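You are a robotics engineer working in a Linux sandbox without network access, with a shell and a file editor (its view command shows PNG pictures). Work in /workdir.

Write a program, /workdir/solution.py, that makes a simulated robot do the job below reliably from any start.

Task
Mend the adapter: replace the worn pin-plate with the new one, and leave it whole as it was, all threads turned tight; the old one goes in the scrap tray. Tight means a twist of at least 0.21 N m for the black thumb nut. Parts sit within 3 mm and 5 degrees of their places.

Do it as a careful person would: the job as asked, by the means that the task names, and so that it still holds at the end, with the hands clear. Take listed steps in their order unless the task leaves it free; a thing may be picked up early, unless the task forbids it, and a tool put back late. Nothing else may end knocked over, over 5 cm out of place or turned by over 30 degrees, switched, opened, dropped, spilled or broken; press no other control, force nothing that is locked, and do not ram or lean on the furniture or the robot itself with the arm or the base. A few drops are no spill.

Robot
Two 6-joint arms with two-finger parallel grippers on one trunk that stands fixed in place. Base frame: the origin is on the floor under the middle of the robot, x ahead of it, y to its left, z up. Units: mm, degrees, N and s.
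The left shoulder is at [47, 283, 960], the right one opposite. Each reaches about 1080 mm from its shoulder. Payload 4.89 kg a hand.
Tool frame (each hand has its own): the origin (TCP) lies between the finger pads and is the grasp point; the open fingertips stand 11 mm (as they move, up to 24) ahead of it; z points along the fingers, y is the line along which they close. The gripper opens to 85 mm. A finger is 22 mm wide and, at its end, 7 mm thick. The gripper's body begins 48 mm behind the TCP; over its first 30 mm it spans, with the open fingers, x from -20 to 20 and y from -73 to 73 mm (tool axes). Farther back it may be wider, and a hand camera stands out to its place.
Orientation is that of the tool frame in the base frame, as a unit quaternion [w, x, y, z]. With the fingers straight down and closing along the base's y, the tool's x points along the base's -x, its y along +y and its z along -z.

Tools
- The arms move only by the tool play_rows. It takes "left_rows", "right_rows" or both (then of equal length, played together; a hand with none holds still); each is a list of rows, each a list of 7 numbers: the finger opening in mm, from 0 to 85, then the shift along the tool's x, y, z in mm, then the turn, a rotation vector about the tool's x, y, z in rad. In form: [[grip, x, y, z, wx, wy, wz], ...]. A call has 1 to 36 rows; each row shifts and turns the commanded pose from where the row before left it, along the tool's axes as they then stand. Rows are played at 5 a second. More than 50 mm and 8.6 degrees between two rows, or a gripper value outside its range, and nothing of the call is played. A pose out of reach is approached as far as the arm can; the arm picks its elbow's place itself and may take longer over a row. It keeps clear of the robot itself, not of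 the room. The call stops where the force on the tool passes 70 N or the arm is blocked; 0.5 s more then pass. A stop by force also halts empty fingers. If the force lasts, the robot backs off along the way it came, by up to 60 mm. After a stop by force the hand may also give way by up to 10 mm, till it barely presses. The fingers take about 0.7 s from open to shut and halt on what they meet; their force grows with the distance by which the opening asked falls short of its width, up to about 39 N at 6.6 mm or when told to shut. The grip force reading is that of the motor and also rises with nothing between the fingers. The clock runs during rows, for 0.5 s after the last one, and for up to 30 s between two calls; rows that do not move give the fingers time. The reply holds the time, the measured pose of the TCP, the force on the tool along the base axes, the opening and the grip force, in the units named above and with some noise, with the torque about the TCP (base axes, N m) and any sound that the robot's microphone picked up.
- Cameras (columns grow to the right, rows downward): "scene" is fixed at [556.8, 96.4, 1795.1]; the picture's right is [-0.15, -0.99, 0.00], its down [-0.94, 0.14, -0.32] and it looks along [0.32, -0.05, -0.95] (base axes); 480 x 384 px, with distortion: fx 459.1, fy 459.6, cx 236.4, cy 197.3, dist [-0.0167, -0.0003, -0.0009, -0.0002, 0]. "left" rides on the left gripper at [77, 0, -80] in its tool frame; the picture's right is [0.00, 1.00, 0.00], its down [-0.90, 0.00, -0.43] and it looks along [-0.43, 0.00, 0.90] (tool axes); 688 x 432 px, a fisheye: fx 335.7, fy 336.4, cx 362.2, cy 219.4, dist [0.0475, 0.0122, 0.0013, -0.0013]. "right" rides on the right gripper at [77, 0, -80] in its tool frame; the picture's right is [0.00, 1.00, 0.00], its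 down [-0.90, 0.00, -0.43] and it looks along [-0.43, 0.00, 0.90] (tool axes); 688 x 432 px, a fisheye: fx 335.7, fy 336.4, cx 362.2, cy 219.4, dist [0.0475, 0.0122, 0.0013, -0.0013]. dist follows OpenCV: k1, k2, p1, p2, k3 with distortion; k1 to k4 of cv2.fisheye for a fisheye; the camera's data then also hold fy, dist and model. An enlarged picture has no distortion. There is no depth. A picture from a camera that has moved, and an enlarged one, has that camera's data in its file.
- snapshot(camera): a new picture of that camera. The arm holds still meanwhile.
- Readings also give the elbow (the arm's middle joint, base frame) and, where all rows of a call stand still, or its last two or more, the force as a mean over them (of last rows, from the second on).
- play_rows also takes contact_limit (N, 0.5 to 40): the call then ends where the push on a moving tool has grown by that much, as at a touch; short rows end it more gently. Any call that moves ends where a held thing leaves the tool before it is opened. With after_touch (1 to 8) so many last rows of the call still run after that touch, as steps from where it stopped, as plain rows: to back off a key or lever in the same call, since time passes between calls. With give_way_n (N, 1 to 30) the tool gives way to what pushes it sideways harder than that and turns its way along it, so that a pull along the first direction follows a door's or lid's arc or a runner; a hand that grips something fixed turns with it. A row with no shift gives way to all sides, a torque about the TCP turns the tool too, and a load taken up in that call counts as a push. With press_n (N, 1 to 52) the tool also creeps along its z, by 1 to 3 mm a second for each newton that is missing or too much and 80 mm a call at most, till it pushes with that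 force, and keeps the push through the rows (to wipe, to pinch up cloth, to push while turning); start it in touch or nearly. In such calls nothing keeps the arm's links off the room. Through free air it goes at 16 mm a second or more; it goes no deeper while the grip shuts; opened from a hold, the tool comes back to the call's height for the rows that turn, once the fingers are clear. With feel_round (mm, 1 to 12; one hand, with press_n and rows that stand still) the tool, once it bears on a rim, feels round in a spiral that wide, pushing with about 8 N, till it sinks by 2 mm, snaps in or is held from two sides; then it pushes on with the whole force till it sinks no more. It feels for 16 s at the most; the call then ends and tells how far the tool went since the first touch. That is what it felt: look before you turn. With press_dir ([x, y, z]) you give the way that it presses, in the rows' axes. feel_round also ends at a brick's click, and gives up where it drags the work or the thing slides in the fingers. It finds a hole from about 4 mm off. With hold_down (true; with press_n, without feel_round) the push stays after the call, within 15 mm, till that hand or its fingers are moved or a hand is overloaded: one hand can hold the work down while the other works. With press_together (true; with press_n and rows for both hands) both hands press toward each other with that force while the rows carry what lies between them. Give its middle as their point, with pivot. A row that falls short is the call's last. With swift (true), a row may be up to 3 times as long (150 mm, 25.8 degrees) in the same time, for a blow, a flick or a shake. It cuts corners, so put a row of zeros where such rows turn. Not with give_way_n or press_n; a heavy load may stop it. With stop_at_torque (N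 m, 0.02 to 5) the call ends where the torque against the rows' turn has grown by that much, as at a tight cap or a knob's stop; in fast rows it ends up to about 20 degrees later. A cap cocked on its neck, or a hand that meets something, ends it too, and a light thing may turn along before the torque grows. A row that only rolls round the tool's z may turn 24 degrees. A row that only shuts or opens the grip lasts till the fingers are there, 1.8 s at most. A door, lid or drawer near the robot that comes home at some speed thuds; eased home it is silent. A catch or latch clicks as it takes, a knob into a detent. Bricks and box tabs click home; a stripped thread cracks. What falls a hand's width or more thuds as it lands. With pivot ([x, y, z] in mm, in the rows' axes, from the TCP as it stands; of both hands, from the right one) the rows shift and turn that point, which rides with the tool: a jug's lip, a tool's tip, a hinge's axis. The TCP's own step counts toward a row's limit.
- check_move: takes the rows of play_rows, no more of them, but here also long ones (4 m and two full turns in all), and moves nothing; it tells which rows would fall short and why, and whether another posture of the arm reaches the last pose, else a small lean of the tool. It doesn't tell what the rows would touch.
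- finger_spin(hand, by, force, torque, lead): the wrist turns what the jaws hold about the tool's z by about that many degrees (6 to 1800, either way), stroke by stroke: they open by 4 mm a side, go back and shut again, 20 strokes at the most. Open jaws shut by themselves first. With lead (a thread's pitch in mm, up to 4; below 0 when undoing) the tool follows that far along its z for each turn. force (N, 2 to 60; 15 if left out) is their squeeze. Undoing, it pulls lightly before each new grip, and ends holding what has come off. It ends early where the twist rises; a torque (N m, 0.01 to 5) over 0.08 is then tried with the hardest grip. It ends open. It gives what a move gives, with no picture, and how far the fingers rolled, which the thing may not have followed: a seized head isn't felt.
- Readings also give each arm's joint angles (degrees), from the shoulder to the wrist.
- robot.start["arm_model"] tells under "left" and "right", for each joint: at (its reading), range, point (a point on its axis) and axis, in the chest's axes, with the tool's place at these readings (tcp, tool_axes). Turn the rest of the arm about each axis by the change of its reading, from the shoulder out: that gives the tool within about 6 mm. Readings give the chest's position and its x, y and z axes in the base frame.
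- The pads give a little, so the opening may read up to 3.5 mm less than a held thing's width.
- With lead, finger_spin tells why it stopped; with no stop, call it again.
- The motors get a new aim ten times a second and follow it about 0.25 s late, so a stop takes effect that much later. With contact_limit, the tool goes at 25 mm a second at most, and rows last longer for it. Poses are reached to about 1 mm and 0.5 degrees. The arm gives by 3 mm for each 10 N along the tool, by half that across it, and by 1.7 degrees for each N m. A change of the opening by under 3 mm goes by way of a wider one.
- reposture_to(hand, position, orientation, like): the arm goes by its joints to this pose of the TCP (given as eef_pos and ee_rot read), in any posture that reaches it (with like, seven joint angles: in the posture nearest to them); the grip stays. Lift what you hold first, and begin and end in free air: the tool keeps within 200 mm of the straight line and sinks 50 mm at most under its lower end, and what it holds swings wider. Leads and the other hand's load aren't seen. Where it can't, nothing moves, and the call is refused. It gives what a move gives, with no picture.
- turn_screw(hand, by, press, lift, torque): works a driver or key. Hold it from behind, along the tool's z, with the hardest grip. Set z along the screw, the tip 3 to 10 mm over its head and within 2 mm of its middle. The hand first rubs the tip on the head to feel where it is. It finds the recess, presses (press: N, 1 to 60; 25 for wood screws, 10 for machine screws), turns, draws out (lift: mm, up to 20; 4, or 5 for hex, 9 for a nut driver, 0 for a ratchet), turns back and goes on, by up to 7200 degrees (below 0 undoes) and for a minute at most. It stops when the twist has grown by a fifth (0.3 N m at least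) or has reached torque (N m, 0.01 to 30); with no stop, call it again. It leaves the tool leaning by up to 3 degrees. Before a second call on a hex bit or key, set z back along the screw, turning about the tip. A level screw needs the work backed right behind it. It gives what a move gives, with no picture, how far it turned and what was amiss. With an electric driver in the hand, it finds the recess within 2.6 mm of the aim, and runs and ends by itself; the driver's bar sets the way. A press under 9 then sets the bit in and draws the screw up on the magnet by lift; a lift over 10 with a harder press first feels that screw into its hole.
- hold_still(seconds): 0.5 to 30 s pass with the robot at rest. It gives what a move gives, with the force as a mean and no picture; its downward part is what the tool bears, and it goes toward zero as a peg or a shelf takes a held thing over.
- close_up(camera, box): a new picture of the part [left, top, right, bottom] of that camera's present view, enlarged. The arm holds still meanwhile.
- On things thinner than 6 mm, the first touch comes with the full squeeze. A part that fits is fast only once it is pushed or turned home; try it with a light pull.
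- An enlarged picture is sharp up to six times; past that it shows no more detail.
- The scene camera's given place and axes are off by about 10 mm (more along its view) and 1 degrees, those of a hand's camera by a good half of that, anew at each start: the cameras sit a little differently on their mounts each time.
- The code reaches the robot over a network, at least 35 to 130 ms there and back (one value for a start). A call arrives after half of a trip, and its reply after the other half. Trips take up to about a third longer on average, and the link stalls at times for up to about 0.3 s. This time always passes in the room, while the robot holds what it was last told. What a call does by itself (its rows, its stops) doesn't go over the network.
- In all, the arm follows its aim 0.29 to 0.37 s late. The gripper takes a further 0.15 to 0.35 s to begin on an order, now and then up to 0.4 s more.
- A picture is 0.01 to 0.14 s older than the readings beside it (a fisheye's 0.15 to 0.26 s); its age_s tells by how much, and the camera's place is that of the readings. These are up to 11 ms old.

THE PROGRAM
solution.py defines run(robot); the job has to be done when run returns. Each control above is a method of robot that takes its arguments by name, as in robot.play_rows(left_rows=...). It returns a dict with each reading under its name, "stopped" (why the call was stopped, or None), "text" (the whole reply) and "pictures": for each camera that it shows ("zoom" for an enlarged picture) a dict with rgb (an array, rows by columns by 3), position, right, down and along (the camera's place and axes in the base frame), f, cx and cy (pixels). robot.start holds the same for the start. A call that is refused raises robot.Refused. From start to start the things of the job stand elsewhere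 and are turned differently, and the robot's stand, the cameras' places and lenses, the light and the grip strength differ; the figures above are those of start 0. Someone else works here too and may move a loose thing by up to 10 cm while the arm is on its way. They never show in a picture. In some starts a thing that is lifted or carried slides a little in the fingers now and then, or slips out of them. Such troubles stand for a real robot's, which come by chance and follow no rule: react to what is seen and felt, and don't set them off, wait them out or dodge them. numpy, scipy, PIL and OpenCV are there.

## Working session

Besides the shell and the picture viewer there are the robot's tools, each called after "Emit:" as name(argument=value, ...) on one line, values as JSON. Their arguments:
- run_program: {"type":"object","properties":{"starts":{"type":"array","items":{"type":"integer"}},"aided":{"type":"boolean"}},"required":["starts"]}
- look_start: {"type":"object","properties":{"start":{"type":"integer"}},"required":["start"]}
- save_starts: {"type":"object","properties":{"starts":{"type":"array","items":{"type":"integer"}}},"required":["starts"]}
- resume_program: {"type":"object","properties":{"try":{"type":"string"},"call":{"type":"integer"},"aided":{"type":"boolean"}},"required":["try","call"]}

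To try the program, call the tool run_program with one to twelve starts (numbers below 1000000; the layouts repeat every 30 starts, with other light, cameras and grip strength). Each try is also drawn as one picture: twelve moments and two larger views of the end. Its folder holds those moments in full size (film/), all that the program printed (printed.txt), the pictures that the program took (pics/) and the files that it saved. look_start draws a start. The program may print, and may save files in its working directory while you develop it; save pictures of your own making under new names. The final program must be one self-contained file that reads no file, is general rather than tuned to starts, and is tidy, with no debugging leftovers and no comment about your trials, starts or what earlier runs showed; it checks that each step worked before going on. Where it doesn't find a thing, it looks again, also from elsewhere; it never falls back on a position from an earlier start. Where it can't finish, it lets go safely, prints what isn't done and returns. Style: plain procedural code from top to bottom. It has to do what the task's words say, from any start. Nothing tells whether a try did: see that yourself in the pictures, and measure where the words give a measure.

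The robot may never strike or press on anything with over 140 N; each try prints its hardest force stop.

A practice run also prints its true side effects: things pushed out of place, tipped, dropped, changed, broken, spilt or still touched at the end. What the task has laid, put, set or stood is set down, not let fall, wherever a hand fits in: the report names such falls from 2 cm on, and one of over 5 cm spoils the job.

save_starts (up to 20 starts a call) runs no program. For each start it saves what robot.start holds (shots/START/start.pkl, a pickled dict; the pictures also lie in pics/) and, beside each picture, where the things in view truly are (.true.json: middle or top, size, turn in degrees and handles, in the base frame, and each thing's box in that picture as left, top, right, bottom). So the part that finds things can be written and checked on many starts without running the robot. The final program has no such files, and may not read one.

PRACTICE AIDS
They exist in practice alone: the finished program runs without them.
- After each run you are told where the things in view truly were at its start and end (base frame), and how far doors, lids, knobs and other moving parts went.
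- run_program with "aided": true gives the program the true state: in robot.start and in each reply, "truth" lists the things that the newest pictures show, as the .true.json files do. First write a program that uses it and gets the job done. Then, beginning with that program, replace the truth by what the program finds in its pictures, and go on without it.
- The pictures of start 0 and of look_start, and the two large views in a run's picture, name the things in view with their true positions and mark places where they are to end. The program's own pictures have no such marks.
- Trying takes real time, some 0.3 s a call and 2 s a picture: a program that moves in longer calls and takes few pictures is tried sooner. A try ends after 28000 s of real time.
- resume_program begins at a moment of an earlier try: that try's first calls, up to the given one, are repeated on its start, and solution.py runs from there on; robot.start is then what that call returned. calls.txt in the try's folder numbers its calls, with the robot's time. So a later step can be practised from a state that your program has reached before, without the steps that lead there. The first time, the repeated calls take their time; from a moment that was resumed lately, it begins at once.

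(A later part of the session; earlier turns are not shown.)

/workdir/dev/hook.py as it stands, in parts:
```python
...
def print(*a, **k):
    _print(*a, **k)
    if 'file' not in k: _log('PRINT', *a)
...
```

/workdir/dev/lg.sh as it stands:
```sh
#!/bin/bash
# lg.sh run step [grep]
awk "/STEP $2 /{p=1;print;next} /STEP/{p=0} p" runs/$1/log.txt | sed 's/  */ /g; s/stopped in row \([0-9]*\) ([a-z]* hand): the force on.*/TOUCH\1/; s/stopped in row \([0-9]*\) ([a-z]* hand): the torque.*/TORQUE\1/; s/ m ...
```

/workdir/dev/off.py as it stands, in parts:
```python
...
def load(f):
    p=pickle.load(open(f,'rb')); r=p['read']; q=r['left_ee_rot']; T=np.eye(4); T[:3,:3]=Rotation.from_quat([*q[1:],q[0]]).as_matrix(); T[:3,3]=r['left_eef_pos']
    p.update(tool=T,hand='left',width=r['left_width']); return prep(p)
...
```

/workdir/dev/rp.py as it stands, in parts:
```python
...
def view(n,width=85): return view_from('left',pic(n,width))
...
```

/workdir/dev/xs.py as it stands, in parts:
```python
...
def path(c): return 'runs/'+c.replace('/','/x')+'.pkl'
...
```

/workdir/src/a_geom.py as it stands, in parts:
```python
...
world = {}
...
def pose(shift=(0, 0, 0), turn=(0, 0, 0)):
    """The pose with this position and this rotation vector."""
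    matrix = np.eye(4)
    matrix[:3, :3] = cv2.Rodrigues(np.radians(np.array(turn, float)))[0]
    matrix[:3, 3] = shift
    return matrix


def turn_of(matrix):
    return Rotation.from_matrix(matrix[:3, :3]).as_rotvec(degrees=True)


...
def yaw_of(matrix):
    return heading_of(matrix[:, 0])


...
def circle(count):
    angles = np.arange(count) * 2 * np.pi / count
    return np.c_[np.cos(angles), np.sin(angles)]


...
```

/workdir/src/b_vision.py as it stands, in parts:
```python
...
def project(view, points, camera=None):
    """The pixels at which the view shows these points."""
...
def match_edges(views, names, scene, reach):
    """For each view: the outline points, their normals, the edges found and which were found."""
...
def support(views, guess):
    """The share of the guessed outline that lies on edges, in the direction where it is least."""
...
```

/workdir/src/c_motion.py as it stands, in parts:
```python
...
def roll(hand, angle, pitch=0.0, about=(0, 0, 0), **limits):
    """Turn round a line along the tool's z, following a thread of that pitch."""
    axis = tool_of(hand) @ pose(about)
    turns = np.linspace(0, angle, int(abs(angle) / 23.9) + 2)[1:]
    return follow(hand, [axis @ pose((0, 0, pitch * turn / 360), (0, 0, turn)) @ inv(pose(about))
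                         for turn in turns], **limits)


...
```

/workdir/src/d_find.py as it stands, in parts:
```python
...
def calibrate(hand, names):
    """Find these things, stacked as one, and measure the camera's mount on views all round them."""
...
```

```bash
cd /workdir && bash dev/lg.sh 027_start26 15 . 200 | head -90; ls runs/027_start26 | grep -v '^f[0-9]' | head -60
```

```text
 470 1038.9 STEP 15 clear_away wall 1935
 471 1043.1 travel calibrate r 17 [799.8 -200.4 1032.0] [180. 0.1 -0.1] q 6.5 F [0.1 0.0 -0.5] Mz -0.02 w 85.5
 472 1043.1 FIT 052 calibrate worn pin-plate 0.96 4 [697.13 160.62 737.86 0. 0. 89.21] d [ 0.62 0.37 -2.92 0. 0. -0.79] ([698.0 156.0 751.0] -91.0 0)
 473 1049.7 travel calibrate r 20 [695.5 159.6 862.1] [90.1 -0.3 -0. ] q 123.3 F [-0.6 0.7 -0.4] Mz 0.01 w 85.5
 476 1054.3 travel calibrate r 18 [690.4 150.1 864.4] [179.9 -0. -0. ] q 33.1 F [0.0 -0.6 -0.8] Mz -0.01 w 85.5
 479 1057.8 travel calibrate r 12 [635.9 155.6 848.6] [180.1 0.1 -29.7] q 37.0 F [-1.0 0.4 0.0] Mz -0.01 w 85.5
 482 1063.0 travel calibrate r 21 [698.2 153.6 865.0] [269.7 -0. -0.3] q -56.6 F [-0.1 -0.2 0.6] Mz -0.01 w 85.5
 485 1063.0 FIT 053 adopt scrap tray 0.00 1 [ 896.46 -203.86 740.79 0. 0. 90.32] d [-0. 0. 0. 0. 0. -0.] ([895.0 -205.0 757.0] -90.0 0)
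 486 1065.8 travel find r 7 [698.2 153.6 865.0] [269.7 -0. -0.3] q -56.5 F [0.4 -0.5 0.0] Mz 0.01 w 85.5
 487 1065.8 FIT 054 adopt - 0.00 0 d 
 488 1071.9 travel find r 20 [799.0 -198.5 1031.0] [180.1 0.2 0. ] q 6.5 F [1.1 -0.7 -0.9] Mz 0.01 w 85.5
 489 1071.9 FIT 055 adopt scrap tray 0.98 4 [ 896.56 -217.31 740.79 0. 0. 87.31] d [-0.32 5.94 0. 0. 0. 2.31] ([895.0 -205.0 757.0] -90.0 0)
 491 1079.7 travel hover r 21 [701.7 154.2 787.2] [86. -0.2 0.3] q 126.9 F [0.1 0.3 0.5] Mz 0.01 w 61.2
 492 1079.7 FIT 056 adopt worn pin-plate 0.83 2 [700.95 156.18 740.79 0. 0. 86.2 ] d [ 1.24 -2.62 0. 0. 0. 0.03] ([698.0 156.0 751.0] -91.0 0)
 493 1081.2 align r 3 [699.5 156.3 783.4] [86.5 -0. -0.2] q 126.6 F [-0.6 0.3 0.3] Mz -0.04 w 61.2
 494 1082.6 align r 3 [700.5 155.7 784.3] [86. 0.1 -0.2] q 127.0 F [0.6 0.2 -0.1] Mz -0.01 w 61.2
 495 1085.2 reach_round r 9 [699.8 156.3 763.8] [86. -0. -0.2] q 127.1 F [-0.4 0.2 -0.2] Mz -0.04 w 61.2
 496 1086.6 align r 3 [702.0 155.9 763.9] [86. -0.2 0.3] q 127.0 F [-1.3 -0.7 0.0] Mz 0.0 w 61.2
 497 1088.0 align r 3 [700.6 156.6 763.7] [86.5 -0. -0.2] q 126.6 F [0.0 0.2 0.1] Mz 0.04 w 61.2
 498 1090.5 set_grip close_on r 3 [700.5 156.6 764.0] [86.5 0.1 -0.1] q 126.5 F [-1.3 -0.1 0.1] Mz 0.01 w 50.6
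 499 1092.3 lower r 5 [701.4 156.2 773.3] [86.5 0.2 -0. ] q 126.5 F [0.5 0.9 -1.1] Mz -0.02 w 50.6
 499 1092.3 DROP row 17 of 36
 500 1097.1 travel hover r 20 [779.9 7.8 892.5] [87. 0.2 -0.1] q 114.4 F [-0.2 0.4 -0.8] Mz 0.0 w 65.1 heard: thud
 501 1099.7 travel hover r 9 [811.7 -56.2 894.0] [87. 0.2 -0.1] q 109.5 F [0.2 -0.4 -0.1] Mz 0.02 w 0.1
 502 1101.9 set_grip follow r 3 [811.7 -56.2 894.1] [87. 0.2 -0.1] q 109.5 F [0.8 -0.3 0.3] Mz 0.03 w 61.1
 502 1101.9 PRINT Trying again: the worn pin-plate has slipped out of the fingers.
 504 1106.9 travel views_round r 18 [781.3 -55.5 909.9] [180.2 0. -0.1] q 17.1 F [0.2 0.7 -0.1] Mz -0.03 w 84.8
 507 1110.5 travel views_round r 10 [773.4 64.5 909.3] [180.2 0. -0. ] q 25.0 F [0.0 -0.6 0.1] Mz 0.02 w 84.8
 510 1114.5 travel views_round r 12 [670.2 -58.2 911.8] [179.8 0. 0. ] q 20.1 F [0.0 0.1 -0.1] Mz 0.0 w 84.8
 513 1118.4 travel views_round r 12 [770.5 -177.8 911.9] [179.8 0. 0. ] q 8.8 F [-0.2 -0.1 0.3] Mz -0.01 w 84.8
 514 1118.4 EXAMINE 057 worn pin-plate [812.16 -56.55] False ([764.0 34.0 751.0] -102.0 0) 12s
 515 1133.8 travel places r 11 [802.8 -198.3 1031.9] [180.2 -0.2 0.2] q 6.5 F [-0.7 0.5 0.1] Mz -0.01 w 84.8
 518 1139.5 travel views_round r 15 [743.4 24.9 908.9] [180.2 0.3 0. ] q 23.4 F [-0.5 -0.3 0.3] Mz 0.01 w 84.8
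 521 1143.3 travel views_round r 11 [737.5 144.0 910.0] [179.5 -0.1 -0.2] q 31.5 F [-1.1 -0.2 0.0] Mz 0.03 w 84.8
 524 1147.3 travel views_round r 12 [633.9 27.1 911.0] [180.1 -0.2 0.2] q 27.2 F [-0.5 -0.6 0.8] Mz 0.03 w 84.8
 527 1151.2 travel views_round r 12 [735.0 -96.1 913.3] [180.2 0.1 -0.2] q 15.1 F [-0.1 -0.1 -0.2] Mz -0.03 w 84.8
 528 1151.2 EXAMINE 058 worn pin-plate [775. 25.] False ([764.0 34.0 751.0] -102.0 0) 12s
 530 1166.4 travel views_round r 9 [737.6 -17.8 909.2] [179.7 0.2 -0.1] q 21.2 F [0.3 -0.3 -0.7] Mz -0.01 w 84.8
 533 1170.2 travel views_round r 11 [729.0 104.0 912.9] [180.2 -0.1 0.2] q 28.8 F [0.0 -0.2 0.5] Mz -0.01 w 84.8
 536 1174.2 travel views_round r 12 [626.7 -18.6 909.6] [180.2 -0.1 0.2] q 24.0 F [-0.4 0.1 1.0] Mz -0.01 w 84.8
 539 1178.0 travel views_round r 12 [725.6 -138.4 908.5] [179.7 0.2 -0.2] q 12.5 F [0.1 -1.0 0.0] Mz 0.03 w 84.8
 540 1178.0 EXAMINE 059 worn pin-plate [767.5 -17.5] False ([764.0 34.0 751.0] -102.0 0) 13s
 542 1195.1 travel views_round r 13 [760.2 66.0 912.4] [180.1 -0.2 -0.1] q 25.7 F [0.1 -0.1 0.6] Mz -0.01 w 84.8
 544 1195.1 check: right hand would fall short: row 1 (row 1: joint 3 at its end (1 is at the shoulder); short by 22.0 
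 546 1198.8 travel views_round r 10 [649.8 65.8 911.3] [180.1 -0.2 -0.1] q 29.3 F [0.4 0.0 0.2] Mz -0.02 w 84.8
 549 1202.8 travel views_round r 12 [749.9 -56.1 909.3] [179.5 0.3 0.1] q 18.2 F [0.1 0.4 0.1] Mz -0.02 w 84.8
 550 1202.8 EXAMINE 060 worn pin-plate [790. 65.] True [769.53 31.22 742.29] yaw 75 tilt 3 e 0.51 ([764.0 34.0 751.0] -102.0 0) 10s
 552 1219.0 travel hover r 20 [758.9 -4.0 786.9] [254.8 -2.1 -2.3] q -52.7 F [0.8 0.0 0.0] Mz -0.01 w 61.2
 553 1219.0 FIT 061 adopt worn pin-plate 0.37 2 [ 764.42 38.44 736.3 -2.24 -2.41 -105.04] d [ 5.77 7.12 0.52 -0.01 -0.02 -179.7 ] ([764.0 34.0 751.0] -102.0 0)
 553 1219.0 PRINT Trying again: the worn pin-plate is not to be seen.
 555 1224.2 travel views_round r 20 [738.5 29.1 911.5] [180.3 -0.3 0.2] q 23.8 F [0.1 -0.1 -0.8] Mz 0.0 w 85.0
 558 1228.0 travel views_round r 11 [732.5 153.1 909.5] [179.8 -0. -0.2] q 31.9 F [-0.7 0.3 0.0] Mz -0.05 w 85.0
 561 1232.1 travel views_round r 12 [627.6 31.4 912.4] [179.9 -0. -0. ] q 28.0 F [0.2 0.7 0.1] Mz -0.01 w 85.0
 564 1236.0 travel views_round r 12 [731.6 -92.7 908.7] [180.3 0.1 0.1] q 15.3 F [-0.5 0.5 0.3] Mz 0.03 w 85.0
 565 1236.0 EXAMINE 062 worn pin-plate [769.78 30.98] False ([764.0 34.0 751.0] -102.0 0) 12s
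 566 1251.6 travel places r 12 [797.3 -198.1 1031.7] [179.9 0.1 -0. ] q 6.9 F [-0.4 0.0 0.7] Mz 0.03 w 85.0
 569 1257.5 travel views_round r 15 [746.7 26.7 908.2] [179.8 0.1 -0. ] q 23.8 F [0.0 -0.6 -0.2] Mz 0.01 w 85.0
 572 1261.1 travel views_round r 10 [734.4 145.8 912.4] [179.9 0.1 -0. ] q 31.4 F [0.7 0.7 1.0] Mz -0.02 w 85.0
 575 1265.2 travel views_round r 12 [636.0 23.4 913.0] [180.3 -0.3 -0.2] q 26.7 F [0.2 -0.3 0.1] Mz 0.01 w 85.0
 578 1269.1 travel views_round r 12 [735.8 -97.2 909.2] [179.9 0.1 -0. ] q 15.3 F [0.4 0.1 -0.8] Mz -0.01 w 85.0
 579 1269.1 EXAMINE 063 worn pin-plate [775. 25.] False ([764.0 34.0 751.0] -102.0 0) 12s
 581 1284.8 travel views_round r 12 [758.5 64.9 910.5] [179.9 0.1 -0. ] q 25.8 F [0.1 -0.3 -0.6] Mz -0.02 w 85.0
 583 1284.8 check: right hand would fall short: row 1 (row 1: joint 3 at its end (1 is at the shoulder); short by 22.0 
 585 1288.4 travel views_round r 10 [651.2 64.0 907.7] [179.9 0.1 -0. ] q 29.3 F [0.0 0.7 -0.8] Mz -0.01 w 85.0
 588 1292.3 travel views_round r 12 [749.5 -52.4 912.2] [180.3 -0.3 -0.1] q 17.9 F [0.3 0.4 0.4] Mz 0.0 w 85.0
 589 1292.3 EXAMINE 064 worn pin-plate [790. 65.] True [769.74 30.84 741.95] yaw 75 tilt 3 e 0.51 ([764.0 34.0 751.0] -102.0 0) 11s
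 591 1308.9 travel hover r 17 [753.5 -22.8 789.2] [254.5 -1.8 -2.4] q -53.5 F [-0.1 -0.7 0.6] Mz 0.03 w 61.4
 592 1308.9 FIT 065 adopt worn pin-plate 0.35 2 [ 766. 40.9 735.96 -2.02 -2.57 -105.02] d [ 8.85 6.55 0.54 -0.01 -0.01 -179.76] ([764.0 34.0 751.0] -102.0 0)
 592 1308.9 PRINT Trying again: the worn pin-plate is not to be seen.
 594 1313.4 travel views_round r 17 [740.1 28.3 909.2] [180.2 -0.2 0.1] q 23.7 F [0.4 0.1 0.6] Mz 0.01 w 85.2
 597 1317.2 travel views_round r 11 [733.5 150.3 911.3] [179.9 -0. -0.1] q 31.7 F [0.2 0.1 0.8] Mz 0.02 w 85.2
 600 1321.3 travel views_round r 12 [628.9 31.5 910.1] [179.9 0.1 0.1] q 27.9 F [0.0 0.3 -0.6] Mz 0.01 w 85.2
 603 1325.2 travel views_round r 12 [728.3 -88.5 912.6] [179.9 0.1 0.1] q 16.1 F [0.2 0.1 -1.3] Mz 0.03 w 85.2
 604 1325.2 EXAMINE 066 worn pin-plate [770.01 30.63] False ([764.0 34.0 751.0] -102.0 0) 12s
 605 1340.9 travel places r 12 [798.0 -199.6 1029.9] [180.3 -0.1 -0.1] q 6.4 F [-0.7 0.1 0.1] Mz 0.03 w 85.2
 608 1346.7 travel views_round r 15 [746.1 25.6 911.9] [179.7 -0.2 0. ] q 23.9 F [-0.1 0.9 0.0] Mz 0.05 w 85.2
 611 1350.3 travel views_round r 10 [737.2 142.6 912.1] [180.1 0.3 -0.2] q 30.8 F [0.1 0.6 0.2] Mz 0.04 w 85.2
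 614 1354.4 travel views_round r 12 [633.1 26.0 907.8] [180.2 -0.3 0.1] q 27.2 F [0.6 -0.6 -0.7] Mz 0.02 w 85.2
 617 1358.3 travel views_round r 12 [736.1 -97.3 911.3] [179.9 0.3 -0. ] q 15.2 F [0.3 0.8 0.3] Mz -0.01 w 85.2
 618 1358.3 EXAMINE 067 worn pin-plate [775. 25.] False ([764.0 34.0 751.0] -102.0 0) 12s
 620 1373.9 travel views_round r 12 [757.4 67.9 910.2] [179.8 -0.1 -0.1] q 26.2 F [0.2 0.5 0.4] Mz 0.03 w 85.2
 622 1373.9 check: right hand would fall short: row 1 (row 1: joint 3 at its end (1 is at the shoulder); short by 22.0 
 624 1377.7 travel views_round r 10 [652.2 65.4 912.9] [180.3 -0.1 -0.1] q 29.0 F [0.2 0.9 -0.6] Mz 0.04 w 85.2
 627 1381.6 travel views_round r 12 [749.2 -56.5 907.4] [180. -0.1 0.3] q 17.9 F [0.2 -0.3 -1.3] Mz 0.02 w 85.2
 628 1381.6 EXAMINE 068 worn pin-plate [790. 65.] True [769.35 31.06 742.38] yaw 75 tilt 3 e 0.52 ([764.0 34.0 751.0] -102.0 0) 10s
 630 1398.2 travel hover r 20 [758.1 -7.4 790.2] [254.5 -1.8 -2.5] q -52.7 F [-0.3 0.4 0.6] Mz 0.0 w 60.8
 631 1398.2 FIT 069 adopt worn pin-plate 0.34 2 [ 764.83 38.78 736.39 -2.03 -2.44 -105.13] d [ 6.4 6.68 0.48 -0. -0.01 -179.89] ([764.0 34.0 751.0] -102.0 0)
 631 1398.2 PRINT Trying again: the worn pin-plate is not to be seen.
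 633 1403.3 travel views_round r 20 [741.2 32.0 911.4] [180.3 -0.2 0.1] q 23.9 F [0.6 0.3 0.7] Mz -0.02 w 85.2
 636 1406.9 travel views_round r 10 [730.8 151.9 910.5] [179.8 0.3 -0.1] q 31.8 F [0.6 -0.2 0.1] Mz -0.03 w 85.2
calls.txt
film
film.png
log.txt
pics
printed.txt
solution.py
state01.pkl
state02.pkl
state03.pkl
state04.pkl
state05.pkl
state06.pkl
state07.pkl
state08.pkl
state09.pkl
state10.pkl
state11.pkl
state12.pkl
state13.pkl
state14.pkl
state15.pkl
x010.jpg
x010.pkl
x026.jpg
x026.pkl
x027.jpg
x027.pkl
x057.jpg
x057.pkl
x058.jpg
x058.pkl
x059.jpg
x059.pkl
x060.jpg
x060.pkl
x062.jpg
x062.pkl
x063.jpg
x063.pkl
x064.jpg
x064.pkl
x066.jpg
x066.pkl
x067.jpg
x067.pkl
x068.jpg
x068.pkl
x070.jpg
x070.pkl
x071.jpg
x071.pkl
x072.jpg
x072.pkl
x074.jpg
x074.pkl
x075.jpg
x075.pkl
x076.jpg
x076.pkl
```

```bash
cd /workdir && cat dev/hook.py; cat dev/t13.py; cat dev/bench.sh
```

```text
# ======== development hook
import pickle as _pk, time as _tm, base64 as _b64, zlib as _zl, sys as _sys
np.set_printoptions(suppress=True, precision=2, linewidth=200)
_G = dict(n=0, pic=0, step=0, t0=_tm.time(), truth={}, log=[], depth=0)
def _log(*a):
    with open('log.txt', 'a') as f: print('%4d %6.1f' % (_G['n'], world.get('read', {}).get('time', 0)), *a, file=f)
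def _show(T): return np.r_[T[:3, 3], turn_of(T @ pose(turn=(0, 0, -yaw_of(T))))[:2], yaw_of(T)].round(2)
_print = print
def print(*a, **k):
    _print(*a, **k)
    if 'file' not in k: _log('PRINT', *a)
_call = call
def _maybe_drop(k):
    h = 'right' if 'right_rows' in k else 'left'
    if not _DROPS or h not in world['held']: return
    if 'plan' not in _G:
        _G['rng'] = np.random.default_rng(int(world['mount']['left'][:3, 3].sum() * 1e5) % 100003)
        _G['plan'] = set(_G['rng'].choice(_DROPS['steps'], _DROPS['n'], replace=False).tolist()); _log('DROPPLAN', _G['plan'])
    if _G['step'] in _G['plan']:
        _G['plan'].discard(_G['step']); rows = k[h + '_rows']; i = _DROPS.get('row', _G['rng'].integers(max(1, len(rows) - 2)))
        k[h + '_rows'] = rows[:i] + [[min(85, world['width'][h] + 14)] + r[1:] for r in rows[i:i + 3]]; _log('DROP row', i, 'of', len(rows))
def call(control, **k):
    if _tm.time() - _G['t0'] > 4200 or world['read'].get('time', 0) > 2600: _log('GUARD'); raise SystemExit
    if control == 'play_rows' and _sys._getframe(2).f_code.co_name == 'travel': _maybe_drop(k)
    r = _call(control, **k); _G['n'] += 1
    for t in r.get('truth', []):
        if 'centre' in t: _G['truth'].setdefault(t['name'], [])
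    if 'truth' in r: _G['last'] = r['truth']
    if control in ('play_rows', 'hold_still'):
        h = 'right' if 'right_rows' in k else 'left'
        extra = [l for l in r['text'].split('\n') if not l.startswith(('left', 'right', 'chest', 'time'))]
        _log('  ', _sys._getframe(2).f_code.co_name, _sys._getframe(3).f_code.co_name, h[0], len(k.get(h + '_rows', [])), r[h + '_eef_pos'], coordinates(h, tool_of(h))[3:6].round(1), 'q', r[h + '_joint angles'][6], 'F', r[h + '_ft_force'], 'Mz', r[h + '_moment'][2], 'w', r[h + '_width'], *[e[:400] for e in extra])
    if control == 'check_move' and 'fall short' in r['text']: _log('   check:', r['text'][:100])
    return r
def _overlay(view, guess, tag):
    im = cv2.convertScaleAbs(view['rgb'][..., ::-1].copy(), alpha=1.2)
    if guess:
        for v, P, n, e, f in match_edges([view], list(guess), {**world['at'], **guess}, 2):
            for (x, y), ok in zip(project(v, P), f): cv2.circle(im, (int(x * 16), int(y * 16)), 20, (0, 255, 0) if ok else (255, 0, 255), -1, cv2.LINE_AA, 4)
    cv2.putText(im, tag, (5, 25), 0, 0.7, (0, 255, 255), 2)
    return im
_TN = {'base': 'adapter base', 'worn pin-plate': 'worn pin-plate', 'new pin-plate': 'pin-plate', 'guide plate': 'white guide plate', 'board': 'green reference board', 'bridge': 'red hold-down bridge', 'first nut': 'black thumb nut', 'second nut': 'black thumb nut', 'scrap tray': 'scrap tray'}
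_best = best_fit
def best_fit(view, guesses, freedom, *a, **k):
    guesses = list(guesses); q, fit_ = _best(view, guesses, freedom, *a, **k); _G['pic'] += 1
    who = _sys._getframe(1).f_code.co_name; name = next(iter(fit_), '-'); tag = '%03d %s %s %.2f' % (_G['pic'], who, name, q)
    tr = [(t['centre'], t['yaw'], t['tilt']) for t in _G.get('last', []) if t['name'] == _TN.get(name) and 'centre' in t]
    _log('FIT', tag, len(guesses), _show(fit_[name]) if fit_ else '', 'd', _show(inv(guesses[0][name]) @ fit_[name]) if fit_ else '', *tr)
    cv2.imwrite('f%03d.jpg' % _G['pic'], _overlay(view, fit_, tag))
    v = {k: x for k, x in view.items() if k not in ('smooth', 'fingers', 'rgb')}; v['png'] = cv2.imencode('.png', view['rgb'])[1]; v['width'] = world['read'][view['hand'] + '_width']
    _pk.dump(dict(view=v, guesses=guesses, freedom=freedom, world=_state(False), truth=_G.get('last')), open('f%03d.pkl' % _G['pic'], 'wb'))
    return q, fit_
def _pack(view):
    v = {k: x for k, x in view.items() if k not in ('smooth', 'fingers', 'rgb')}; v['png'] = cv2.imencode('.png', view['rgb'])[1]; v['width'] = world['read'][view['hand'] + '_width']; return v
_recognise = recognise
def recognise(views, name, place):
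    _G['pic'] += 1; t0 = _tm.time()
    _pk.dump(dict(views=[_pack(v) for v in views], name=name, place=place, world=_state(False), truth=_G.get('last')), open('x%03d.pkl' % _G['pic'], 'wb'))
    at = _recognise(views, name, place); ok = at is not None
    g = {name: at} if ok else {}
    tr = [(t['centre'], t['yaw'], t['tilt']) for t in _G.get('last', []) if t['name'] == _TN.get(name) and 'centre' in t]
    _log('EXAMINE %03d' % _G['pic'], name, place, ok, *((apply(at, middle_of(name)), 'yaw %.0f tilt %.0f e %.2f' % (yaw_of(at), tilt_of(at), edge_evidence(views, name, at).mean())) if ok else ()), *tr, '%.0fs' % (_tm.time() - t0))
    cv2.imwrite('x%03d.jpg' % _G['pic'], np.hstack([_overlay(v, g, name) for v in views[:2]]))
    return at
def _state(full=True):
    s = {k: v for k, v in world.items() if k not in ('robot', 'read', 'lens') and (full or k != 'bare')}
    if full:
        s['lens'] = {h: dict(p, rgb=np.zeros_like(p['rgb'])) for h, p in world['lens'].items()}
        s['read'] = {k: v for k, v in world['read'].items() if k != 'pictures'}
    return s
def _step(f):
    def g(*a, **k):
        if _G['depth']: return f(*a, **k)
        _G['step'] += 1
        if _G['step'] < _FROM: return
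        if _G['step'] > _UNTIL: raise SystemExit
        _log('STEP', _G['step'], f.__name__, *[x for x in a if isinstance(x, str)], 'wall %.0f' % (_tm.time() - _G['t0']))
        _pk.dump(_state(), open('state%02d.pkl' % _G['step'], 'wb'))
        _G['depth'] += 1
        try: return f(*a, **k)
        finally: _G['depth'] -= 1
    return g
for _n in ('survey', 'bring', 'inspect', 'clear_away'):
    if _n in globals(): globals()[_n] = _step(globals()[_n])
_begin = begin
def begin(robot):
    if not _STATE: return _begin(robot)
    _G['n'], s = min(((n, _pk.loads(_zl.decompress(_b64.b64decode(s)))) for n, s in _STATE), key=lambda p: norm(np.subtract(p[1]['read']['left_eef_pos'], robot.start['left_eef_pos'])) + norm(np.subtract(p[1]['read']['right_eef_pos'], robot.start['right_eef_pos'])))
    world.update(s, robot=robot); world['read'].update(robot.start)
_run = run
def run(robot):
    try: _run(robot)
    except SystemExit: pass
    _log('END wall %.0f' % (_tm.time() - _G['t0']))
exec(open('dev/xs.py').read())
for f in sys.argv[1:]:
    d=loadx(f); name=d['name']; t=time.time(); at=recognise(d['views'],name,d['place']); tr=truth_of(d,name)
    s='None'
    if at is not None:
        W=[dict(v,signs=signs_of(v,name)) for v in d['views']]
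        s='%s yaw %.0f tilt %.0f e %.2f col %.0f'%(apply(at,(0,0,HZ[name])).round(0),yaw_of(at),tilt_of(at),edge_evidence(W,name,at).mean(),colour_evidence(W,name,at))
    print(f[5:],name,s,'| true',tr and (tr['centre'],tr['yaw'],tr['tilt']),'%.0fs'%(time.time()-t),flush=True)
export OMP_NUM_THREADS=1 OPENBLAS_NUM_THREADS=1
python dev/bench.py 0 $1 $2 > /tmp/b_$1_0 2>&1 & python dev/bench.py 1 $1 $2 > /tmp/b_$1_1 2>&1; wait; cat /tmp/b_$1_0 /tmp/b_$1_1 | sort > dev/b_$1.txt; grep -c ' ok ' dev/b_$1.txt; grep -v ' ok ' dev/b_$1.txt
```

```bash
cd /workdir && cat dev/rp.py; cat dev/xs.py; ls runs/027_start26/pics | sed -n '1,400p' | grep -v json | tr '\n' ' ' | cut -c1-3000; sed -n 468,490p runs/027_start26/calls.txt | cut -c1-200
```

```text
"""offline access to the pictures of a run without hook"""
exec(open('dev/off.py').read())
import json,glob
class _R: pass
def open_run(d):
    global RUN,GIVEN
    RUN=d; r=_R(); r.start=pickle.load(open('shots/%s/start.pkl'%d.split('start')[1],'rb')); begin(r); GIVEN=world['mount']['left'].copy()
def pic(n,width=85):
    f=glob.glob('%s/pics/%03d_*.json'%(RUN,n))[0]; j=json.load(open(f)); j['rgb']=np.ascontiguousarray(cv2.imread(f[:-4]+'png')[...,::-1])
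    C=np.eye(4); C[:3]=np.transpose([j[k] for k in ('right','down','along','position')]); T=C@inv(GIVEN); T=pose(T[:3,3],turn_of(T))
    world['read']['left_eef_pos']=T[:3,3]; world['read']['left_ee_rot']=np.roll(Rotation.from_matrix(T[:3,:3]).as_quat(),1); world['read']['left_width']=width
    return j
def view(n,width=85): return view_from('left',pic(n,width))
def feed(ns,width=85):
    """make travel and the picture calls take these pictures in turn"""
    global travel,call
    q=list(ns)
    def travel(hand,end):
        if q: pic(q[0],width)
    def call(control,**k):
        if control=='check_move': return {'text':''}
        p=pic(q.pop(0),width); return {'pictures':{'left':p,'zoom':p}}
def shw(T): return np.r_[T[:3, 3], turn_of(T @ pose(turn=(0, 0, -yaw_of(T))))[:2], yaw_of(T)].round(1)
exec(open('dev/off.py').read())
TN = {'base': 'adapter base', 'worn pin-plate': 'worn pin-plate', 'new pin-plate': 'pin-plate', 'guide plate': 'white guide plate', 'board': 'green reference board', 'bridge': 'red hold-down bridge', 'first nut': 'black thumb nut', 'second nut': 'black thumb nut', 'scrap tray': 'scrap tray'}
def loadx(f):
    d=pickle.load(open(f,'rb'))
    for v in d['views']: v['rgb']=cv2.imdecode(v['png'],1); prep(v)
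    world.update(d['world']); return d
HZ={'worn pin-plate':11,'new pin-plate':11,'guide plate':9,'board':6.8,'bridge':16,'first nut':8,'second nut':8}
CASES='''012_start20/015 012_start20/016 015_start12/007 015_start12/010 015_start12/018 015_start12/031 015_start12/038 015_start12/081 015_start12/040 015_start12/078
015_start13/010 015_start13/014 015_start13/041 015_start13/042 015_start13/063 015_start15/007 015_start15/026 015_start19/013 015_start19/015 015_start19/029 015_start19/043 015_start19/045
015_start21/016 015_start21/018 015_start21/327 015_start22/016 015_start22/018 015_start23/019 015_start23/033 015_start23/053 015_start6/010 015_start6/016 015_start6/025 015_start6/027
015_start7/019 015_start7/043 015_start7/055 015_start7/091 015_start8/007 015_start8/010 015_start8/020 015_start8/032 015_start8/034'''.split()
def path(c): return 'runs/'+c.replace('/','/x')+'.pkl'
def truth_of(d,name):
    tr=[t for t in d['truth'] if t['name']==TN[name] and 'centre' in t and not any(o in NUTS and norm(a[:2,3]-t['centre'][:2])<8 for o,a in world['at'].items() if name in NUTS)]
    return tr[0] if tr else None
import os
LAB=pickle.load(open('dev/labels.pkl','rb')) if os.path.exists('dev/labels.pkl') else {}
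def case(c):
    d=loadx(path(c))
    if c=='015_start15/026': world['at'].update(with_riders('base',pose((834.9,105.1,739.84),(0,0,90))))
    if d['name'] in('guide plate','board'):
        for n in ('guide plate','board'):
            if n in world['at']: world['lost'][n]=world['at'].pop(n)
            world['lost'][n]=pose((*d['place'],800),(0,0,90))
    if c=='015_start7/091': LAB[c]={'first nut':pose((706.3,256.5,756),(180,0,0))}
    return d
000_left.png 000_right.png 000_scene.png 004_left.png 007_left.png 008_zoom.png 010_left.png 011_zoom.png 014_left.png 015_zoom.png 018_left.png 019_zoom.png 022_left.png 025_left.png 029_zoom.png 030_zoom.png 097_zoom.png 098_left.png 1001_right.png 1005_right.png 1008_right.png 1011_zoom.png 1014_right.png 1017_right.png 1020_right.png 1023_right.png 1025_right.png 1028_right.png 1031_right.png 1034_right.png 1037_right.png 1041_right.png 1045_right.png 1048_right.png 1051_zoom.png 1054_right.png 1057_right.png 1060_right.png 1063_right.png 1065_right.png 1068_right.png 1071_right.png 1074_right.png 1077_right.png 107_zoom.png 1080_right.png 1084_right.png 1087_right.png 108_zoom.png 1091_zoom.png 165_zoom.png 166_left.png 175_left.png 178_left.png 181_left.png 185_left.png 188_zoom.png 189_zoom.png 197_zoom.png 198_left.png 207_zoom.png 208_zoom.png 216_zoom.png 217_left.png 226_zoom.png 227_zoom.png 234_zoom.png 235_left.png 244_zoom.png 251_zoom.png 252_zoom.png 262_zoom.png 265_zoom.png 268_zoom.png 285_left.png 288_left.png 291_left.png 294_left.png 298_left.png 301_left.png 304_left.png 307_left.png 311_zoom.png 318_zoom.png 319_zoom.png 324_zoom.png 327_zoom.png 330_zoom.png 337_zoom.png 338_zoom.png 344_zoom.png 345_zoom.png 355_zoom.png 358_zoom.png 362_zoom.png 371_zoom.png 373_zoom.png 379_zoom.png 430_zoom.png 433_zoom.png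 445_zoom.png 447_zoom.png 505_zoom.png 508_zoom.png 516_zoom.png 517_left.png 524_zoom.png 527_right.png 529_right.png 530_zoom.png 532_right.png 533_zoom.png 535_right.png 536_zoom.png 538_right.png 539_zoom.png 540_zoom.png 542_right.png 545_right.png 548_zoom.png 561_right.png 564_right.png 567_right.png 570_right.png 573_right.png 576_right.png 579_right.png 582_right.png 585_right.png 588_right.png 591_right.png 594_right.png 597_right.png 601_right.png 605_right.png 608_right.png 611_zoom.png 614_right.png 617_right.png 620_right.png 623_right.png 625_right.png 628_right.png 632_right.png 635_right.png 638_right.png 641_right.png 645_right.png 648_right.png 651_zoom.png 654_right.png 657_right.png 660_right.png 664_right.png 666_right.png 669_right.png 672_right.png 675_right.png 678_right.png 681_right.png 685_right.png 688_right.png 692_zoom.png 695_right.png 698_right.png 701_right.png 704_right.png 706_right.png 709_right.png 712_right.png 715_right.png 718_right.png 721_right.png 725_right.png 728_right.png 732_zoom.png 735_right.png 738_right.png 741_right.png 744_right.png 746_right.png 749_right.png 752_right.png 755_right.png 758_right.png 761_right.png 765_right.png 768_right.png 772_zoom.png 775_right.png 778_right.png 781_right.png 784_right.png 786_right.png 789_right.png 792_right.png 795_right.png 798_right.png 801_right.png 805_right.png 
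468 1033.6 s play_rows
469 1033.7 s close_up
470 1038.9 s play_rows
471 1043.1 s play_rows
472 1043.2 s snapshot
473 1049.7 s play_rows
474 1049.8 s snapshot
475 1049.9 s close_up
476 1054.3 s play_rows
477 1054.4 s snapshot
478 1054.6 s close_up
479 1057.8 s play_rows
480 1057.8 s snapshot
481 1058.0 s close_up
482 1063.0 s play_rows
483 1063.1 s snapshot
484 1063.3 s close_up
485 1063.5 s close_up
486 1065.8 s play_rows
487 1065.8 s snapshot
488 1071.9 s play_rows
489 1072.0 s snapshot
490 1074.1 s check_move
```

```bash
cd /workdir && for r in runs/02[1-7]_*; do echo $r $(awk '/STEP .* clear_away/{p=1} p' $r/log.txt 2>/dev/null | grep -E 'FIT.*(adopt worn|calibrate)' | head -2 | sed 's/  */ /g; s/ d \[[^]]*\]//' | cut -c18-150); done
```

```text
runs/022_start0 61 calibrate worn pin-plate 0.97 3 [733.33 -47.97 737.83 0. 0. 90.16] ([736.0, -44.0, 751.0], -90.0, 0) 63 adopt worn pin-plate 0.97 2 [736.27 -43.97 740.02 0. 0. 89.84] ([736.0, -44.0, 751.0], -90.0, 0)
runs/022_start10 64 calibrate worn pin-plate 0.97 3 [690.45 54.24 734.66 0. 0. 89.94] ([685.0, 55.0, 751.0], -90.0, 0) 66 adopt worn pin-plate 0.97 2 [685.43 54.91 740.55 0. 0. 89.75] ([685.0, 55.0, 751.0], -90.0, 0)
runs/022_start3 61 calibrate worn pin-plate 0.97 3 [686.33 -66.57 734.85 0. 0. 89.48] ([684.0, -58.0, 751.0], -91.0, 0) 63 adopt worn pin-plate 0.97 2 [684.33 -57.66 740.46 0. 0. 89.42] ([684.0, -58.0, 751.0], -91.0, 0)
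runs/022_start9
runs/023_start0
runs/023_start10
runs/023_start3
runs/024_start10
runs/024_start3
runs/024_start8
runs/025_start10
runs/025_start14
runs/025_start3
runs/025_start8
runs/026_start1
runs/026_start14
runs/026_start8
runs/027_start1
runs/027_start11 6 calibrate worn pin-plate 0.97 4 [683.34 -43.43 734.02 0. 0. 89.63] ([685.0, -45.0, 751.0], -90.0, 0) 8 adopt worn pin-plate 0.88 2 [685.33 -45.75 739.98 0. 0. 89.5 ] ([685.0, -45.0, 751.0], -90.0, 0)
runs/027_start17 0 calibrate worn pin-plate 0.97 3 [684.91 8.94 741.73 0. 0. 89.21] ([685.0, 7.0, 751.0], -90.0, 0) 2 adopt worn pin-plate 0.85 2 [685.02 6.1 740.08 0. 0. 89.56] ([685.0, 7.0, 751.0], -90.0, 0)
runs/027_start2 64 calibrate worn pin-plate 0.97 4 [687.59 -99.87 734.76 0. 0. 90.61] ([685.0, -94.0, 751.0], -90.0, 0) 66 adopt worn pin-plate 0.97 2 [685.74 -94.22 740.96 0. 0. 90.24] ([685.0, -94.0, 751.0], -90.0, 0)
runs/027_start21 53 calibrate worn pin-plate 0.91 3 [743.36 -50.29 731.25 0. 0. 89.88] ([743.0, -40.0, 751.0], -90.0, 0) 55 adopt worn pin-plate 0.97 2 [742.66 -40.79 740.51 0. 0. 89.28] ([743.0, -40.0, 751.0], -90.0, 0)
runs/027_start24 9 calibrate worn pin-plate 0.97 4 [689.87 118.74 735.38 0. 0. 90.57] ([694.0, 123.0, 751.0], -90.0, 0) 3 adopt worn pin-plate 0.92 2 [695.92 123.33 740.33 0. 0. 87.86] ([694.0, 123.0, 751.0], -90.0, 0)
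runs/027_start26 52 calibrate worn pin-plate 0.96 4 [697.13 160.62 737.86 0. 0. 89.21] ([698.0, 156.0, 751.0], -91.0, 0) 56 adopt worn pin-plate 0.83 2 [700.95 156.18 740.79 0. 0. 86.2 ] ([698.0, 156.0, 751.0], -91.0, 0)
runs/027_start4 6 calibrate worn pin-plate 0.97 4 [690.1 -50.93 733.3 0. 0. 90.83] ([685.0, -45.0, 751.0], -90.0, 0) 8 adopt worn pin-plate 0.86 2 [684.53 -44.9 738.73 0. 0. 90.42] ([685.0, -45.0, 751.0], -90.0, 0)
runs/027_start5 3 calibrate worn pin-plate 0.95 2 [678.32 -44.34 743.53 0. 0. 89.74] ([685.0, -44.0, 751.0], -91.0, 0) 5 adopt worn pin-plate 0.87 2 [684.99 -43.82 740.2 0. 0. 89.48] ([685.0, -44.0, 751.0], -91.0, 0)
runs/027_start9 53 calibrate worn pin-plate 0.97 3 [734.26 4.92 734.33 0. 0. 89.96] ([736.0, 5.0, 751.0], -90.0, 0) 55 adopt worn pin-plate 0.06 2 [732.39 2.7 739.82 0. 0. 89.48] ([783.0, 55.0, 751.0], -90.0, 0)
```

```bash
cd /workdir && cat dev/off.py; ls shots | tr '\n' ' '; cat > dev/rc.py <<'EOF'
"""replay the helper's calibration"""
exec(open('dev/off.py').read())
import json,glob,re,os
def shw(T): return np.r_[T[:3, 3], turn_of(T @ pose(turn=(0, 0, -yaw_of(T))))[:2], yaw_of(T)].round(1)
def camof(j):
    C=np.eye(4); C[:3]=np.transpose([j[k] for k in ('right','down','along','position')]); return C
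def setup(d):
    global GIVEN,Q,RUN
    RUN=d
    st=[l for l in open(d+'/log.txt') if 'clear_away' in l and 'STEP' in l][0].split()[3]
    world.clear(); world.update(pickle.load(open('%s/state%02d.pkl'%(d,int(st)),'rb')))
    GIVEN=world['mount']['right'].copy()
    fs=sorted(glob.glob(d+'/pics/*.json'),key=lambda f:int(os.path.basename(f).split('_')[0]))
    fs=[f for f in fs if 'true' not in f]
    i=[k for k,f in enumerate(fs) if f.endswith('_right.json') and '/000_' not in f][0]
    Q=fs[i:]
def pic(f):
    j=json.load(open(f)); j['rgb']=np.ascontiguousarray(cv2.imread(f[:-4]+'png')[...,::-1])
    T=camof(j)@inv(GIVEN); T=pose(T[:3,3],turn_of(T))
    world['read']['right_eef_pos']=T[:3,3]; world['read']['right_ee_rot']=np.roll(Rotation.from_matrix(T[:3,:3]).as_quat(),1); world['read']['right_width']=85
    return j
def travel(hand,end): pic(Q[0])
def call(control,**k):
    if control=='check_move': return {'text':''}
    p=pic(Q.pop(0)); return {'pictures':{'right':p,'zoom':p}}
def overlay(view, guess, tag=''):
    im = cv2.convertScaleAbs(view['rgb'][..., ::-1].copy(), alpha=1.2)
    for v, P, n, e, f in match_edges([view], list(guess), {**world['at'], **guess}, 2):
        for (x, y), ok in zip(project(v, P), f): cv2.circle(im, (int(x * 16), int(y * 16)), 16, (0, 255, 0) if ok else (255, 0, 255), -1, cv2.LINE_AA, 4)
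    return im
if __name__=='__main__':
    _fe=fit_edges; LAST={}
    def fit_edges(views,guess,fr,re_,*a):
        r=_fe(views,guess,fr,re_,*a)
        if a:
            m=inv(GIVEN)@world['mount']['right']; LAST[views[0].get('model')]=views
            print('  ',len(views),views[0].get('model'),shw(r['worn pin-plate']),'mount',m[:3,3].round(1),turn_of(m).round(2),[round(support([v],r),2) for v in views])
        return r
    for d in sys.argv[1:]:
        print(d); setup(d); print('   left says',shw(world['at']['worn pin-plate'])); calibrate('right',['worn pin-plate'])
        g={'worn pin-plate':world['at']['worn pin-plate']}
        ims=[overlay(v,g) for v in LAST[None]]; cv2.imwrite('dev/o.png',np.vstack([np.hstack(ims[:2]),np.hstack(ims[2:])]))
EOF
python dev/rc.py runs/027_start11 runs/027_start2 runs/027_start24 runs/027_start26
```

```text
import pickle,sys,time,glob
for f in sorted(glob.glob('src/*.py')): exec(compile(open(f).read(),f,'exec'))
sys.path.insert(0,'dev'); from mont import mont
np.set_printoptions(suppress=True,precision=2,linewidth=200)
M0=np.eye(4); M0[:3,:3]=Rotation.from_euler('ZXY',[90,-25.46,0],degrees=True).as_matrix(); M0[:3,3]=[77,0,-80]
world.update(mount={'left':M0.copy(),'right':M0.copy()},at={},held={},bench=740.)
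RUNS=sorted(glob.glob('runs/0*/data.pkl'))
def prep(p):
    p.update(fingers=finger_solids(p['width']),smooth=cv2.GaussianBlur(p['rgb'].astype(np.float32)/120,(0,0),0.9)); return p
def data(f):
    D,TR=pickle.load(open(f,'rb')); return {k:prep(v) for k,v in D.items()},TR
def load(f):
    p=pickle.load(open(f,'rb')); r=p['read']; q=r['left_ee_rot']; T=np.eye(4); T[:3,:3]=Rotation.from_quat([*q[1:],q[0]]).as_matrix(); T[:3,3]=r['left_eef_pos']
    p.update(tool=T,hand='left',width=r['left_width']); return prep(p)
def bgr(v): return v['rgb'][...,::-1].copy()
def draw(view,guess):
    im=cv2.convertScaleAbs(bgr(view),alpha=1.2)
    for v,P,n,e,f in match_edges([view],list(guess),{**world['at'],**guess},2):
        for (x,y),ok in zip(project(v,P),f): cv2.circle(im,(int(x*16),int(y*16)),24,(0,255,0) if ok else (255,0,255),-1,cv2.LINE_AA,4)
    return im
def show(T): return np.r_[T[:3,3],turn_of(T@pose(turn=(0,0,-yaw_of(T))))[:2],yaw_of(T)]
def loadfit(f):
    d=pickle.load(open(f,'rb')); v=d['view']; v['rgb']=cv2.imdecode(v['png'],1); prep(v); world.update(d['world']); return v,d
def fits(pattern,runs='runs/011*'):
    import re
    for r in sorted(glob.glob(runs)):
        step=0;seen=set()
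        for l in open(r+'/log.txt'):
            if 'STEP' in l: step=int(l.split()[3])
            if 'FIT' in l and re.search(pattern,l) and step not in seen:
                seen.add(step); yield f"{r}/f{l.split()[3]}.pkl",step
def resid(v,name,reach=6):
    sc=world['at']; P,n=contour(v,name,sc); px=project(v,P); off,ok=nearest_edges(v,px,n,reach)
    d=(P-camera_of(v)[:3,3])@camera_of(v)[:3,2]; L=apply(inv(sc[name]),P)
    nw=(n@camera_of(v)[:3,:2].T)@sc[name][:3,:3]
    return L[ok],(off*d/v['f'])[ok],nw[ok]
0 1 10 11 12 13 14 15 16 17 18 19 2 20 21 22 23 24 25 26 27 28 29 3 33 34 39 4 5 6 7 8 9 runs/027_start11
   left says [685.  -45.  740.    0.    0.   89.9]
   2 fisheye [679.4 -43.8 740.    0.    0.   89.7] mount [-2.9  0.6 -6.5] [0.24 0.29 0.13] [np.float64(0.97), np.float64(0.97)]
   3 fisheye [683.3 -45.  740.    0.    0.   89.7] mount [ 2.9 -1.7 -5.3] [-0.54 -0.21 -0.12] [np.float64(0.97), np.float64(0.97), np.float64(0.97)]
   4 fisheye [683.3 -45.  740.    0.    0.   89.7] mount [ 2.9 -2.  -5.5] [-0.63 -0.2  -0.17] [np.float64(0.97), np.float64(0.97), np.float64(0.97), np.float64(0.97)]
   5 fisheye [683.5 -44.7 740.    0.    0.   89.6] mount [ 3.6 -1.6 -5.5] [-0.54 -0.32 -0.08] [np.float64(0.97), np.float64(0.97), np.float64(0.97), np.float64(0.97), np.float64(0.97)]
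   4 None [683.5 -44.6 740.    0.    0.   89.7] mount [ 3.4 -1.4 -5.1] [-0.44 -0.33 -0.15] [np.float64(0.97), np.float64(0.97), np.float64(0.97), np.float64(0.97)]
runs/027_start2
   left says [685.  -95.  741.    0.    0.   90.2]
   2 fisheye [683.5 -97.1 741.    0.    0.   90.7] mount [-0.5  0.8 -6.6] [0.27 0.38 0.07] [np.float64(0.97), np.float64(0.97)]
   3 fisheye [685.2 -94.8 741.    0.    0.   90.1] mount [ 1.4 -4.6 -6.7] [-0.53  0.3   0.7 ] [np.float64(0.97), np.float64(0.97), np.float64(0.97)]
   4 fisheye [685.1 -94.9 741.    0.    0.   90.3] mount [ 0.8 -5.  -6.7] [-0.63  0.46  0.6 ] [np.float64(0.97), np.float64(0.97), np.float64(0.97), np.float64(0.97)]
   5 fisheye [685.1 -94.7 741.    0.    0.   90.3] mount [ 0.5 -5.1 -6.6] [-0.63  0.52  0.62] [np.float64(0.97), np.float64(0.97), np.float64(0.97), np.float64(0.97), np.float64(0.97)]
   4 None [685.1 -94.8 741.    0.    0.   90.3] mount [-0.1 -4.8 -6.4] [-0.5   0.59  0.66] [np.float64(0.97), np.float64(0.97), np.float64(0.97), np.float64(0.81)]
runs/027_start24
   left says [695.  122.5 740.3   0.    0.   90.1]
   2 fisheye [683.6 118.2 740.3   0.    0.   89.1] mount [-4.7  6.7 -2.8] [-0.67 -0.81  0.61] [np.float64(0.58), np.float64(0.97)]
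   3 fisheye [693.9 121.5 740.3   0.    0.   87.1] mount [ 8.1  1.3 -4.2] [-1.3  -1.68  2.55] [np.float64(0.61), np.float64(0.97), np.float64(0.97)]
   4 fisheye [693.9 121.5 740.3   0.    0.   87.1] mount [ 9.7  1.8 -4.4] [-1.19 -2.1   2.31] [np.float64(0.7), np.float64(0.97), np.float64(0.97), np.float64(0.97)]
   5 fisheye [693.8 121.7 740.3   0.    0.   86.9] mount [10.2  3.1 -4.5] [-0.84 -2.29  2.45] [np.float64(0.71), np.float64(0.97), np.float64(0.97), np.float64(0.97), np.float64(0.97)]
   4 None [693.8 121.8 740.3   0.    0.   87.1] mount [ 9.2  4.1 -4.6] [-0.48 -2.08  2.38] [np.float64(0.97), np.float64(0.97), np.float64(0.91), np.float64(0.97)]
runs/027_start26
   left says [697.5 155.  740.8   0.    0.   89.8]
   2 fisheye [697.6 156.3 740.8   0.    0.   88.9] mount [-4.1 -0.  -5.4] [-0.23 -0.23  0.08] [np.float64(0.96), np.float64(0.97)]
   3 fisheye [697.8 155.2 740.8   0.    0.   89.2] mount [-4.1 -0.2 -4.9] [-0.5  -0.15 -0.16] [np.float64(0.96), np.float64(0.97), np.float64(0.97)]
   4 fisheye [697.8 155.2 740.8   0.    0.   89.4] mount [-4.7 -1.3 -4.8] [-0.8   0.   -0.27] [np.float64(0.96), np.float64(0.97), np.float64(0.97), np.float64(0.97)]
   5 fisheye [697.8 155.3 740.8   0.    0.   89.4] mount [-4.7 -1.6 -4.9] [-0.87  0.03 -0.28] [np.float64(0.96), np.float64(0.97), np.float64(0.97), np.float64(0.97), np.float64(0.97)]
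   4 None [697.8 155.2 740.8   0.    0.   89.6] mount [-4.7 -1.1 -4.7] [-0.69 -0.03 -0.46] [np.float64(0.97), np.float64(0.97), np.float64(0.97), np.float64(0.97)]
```

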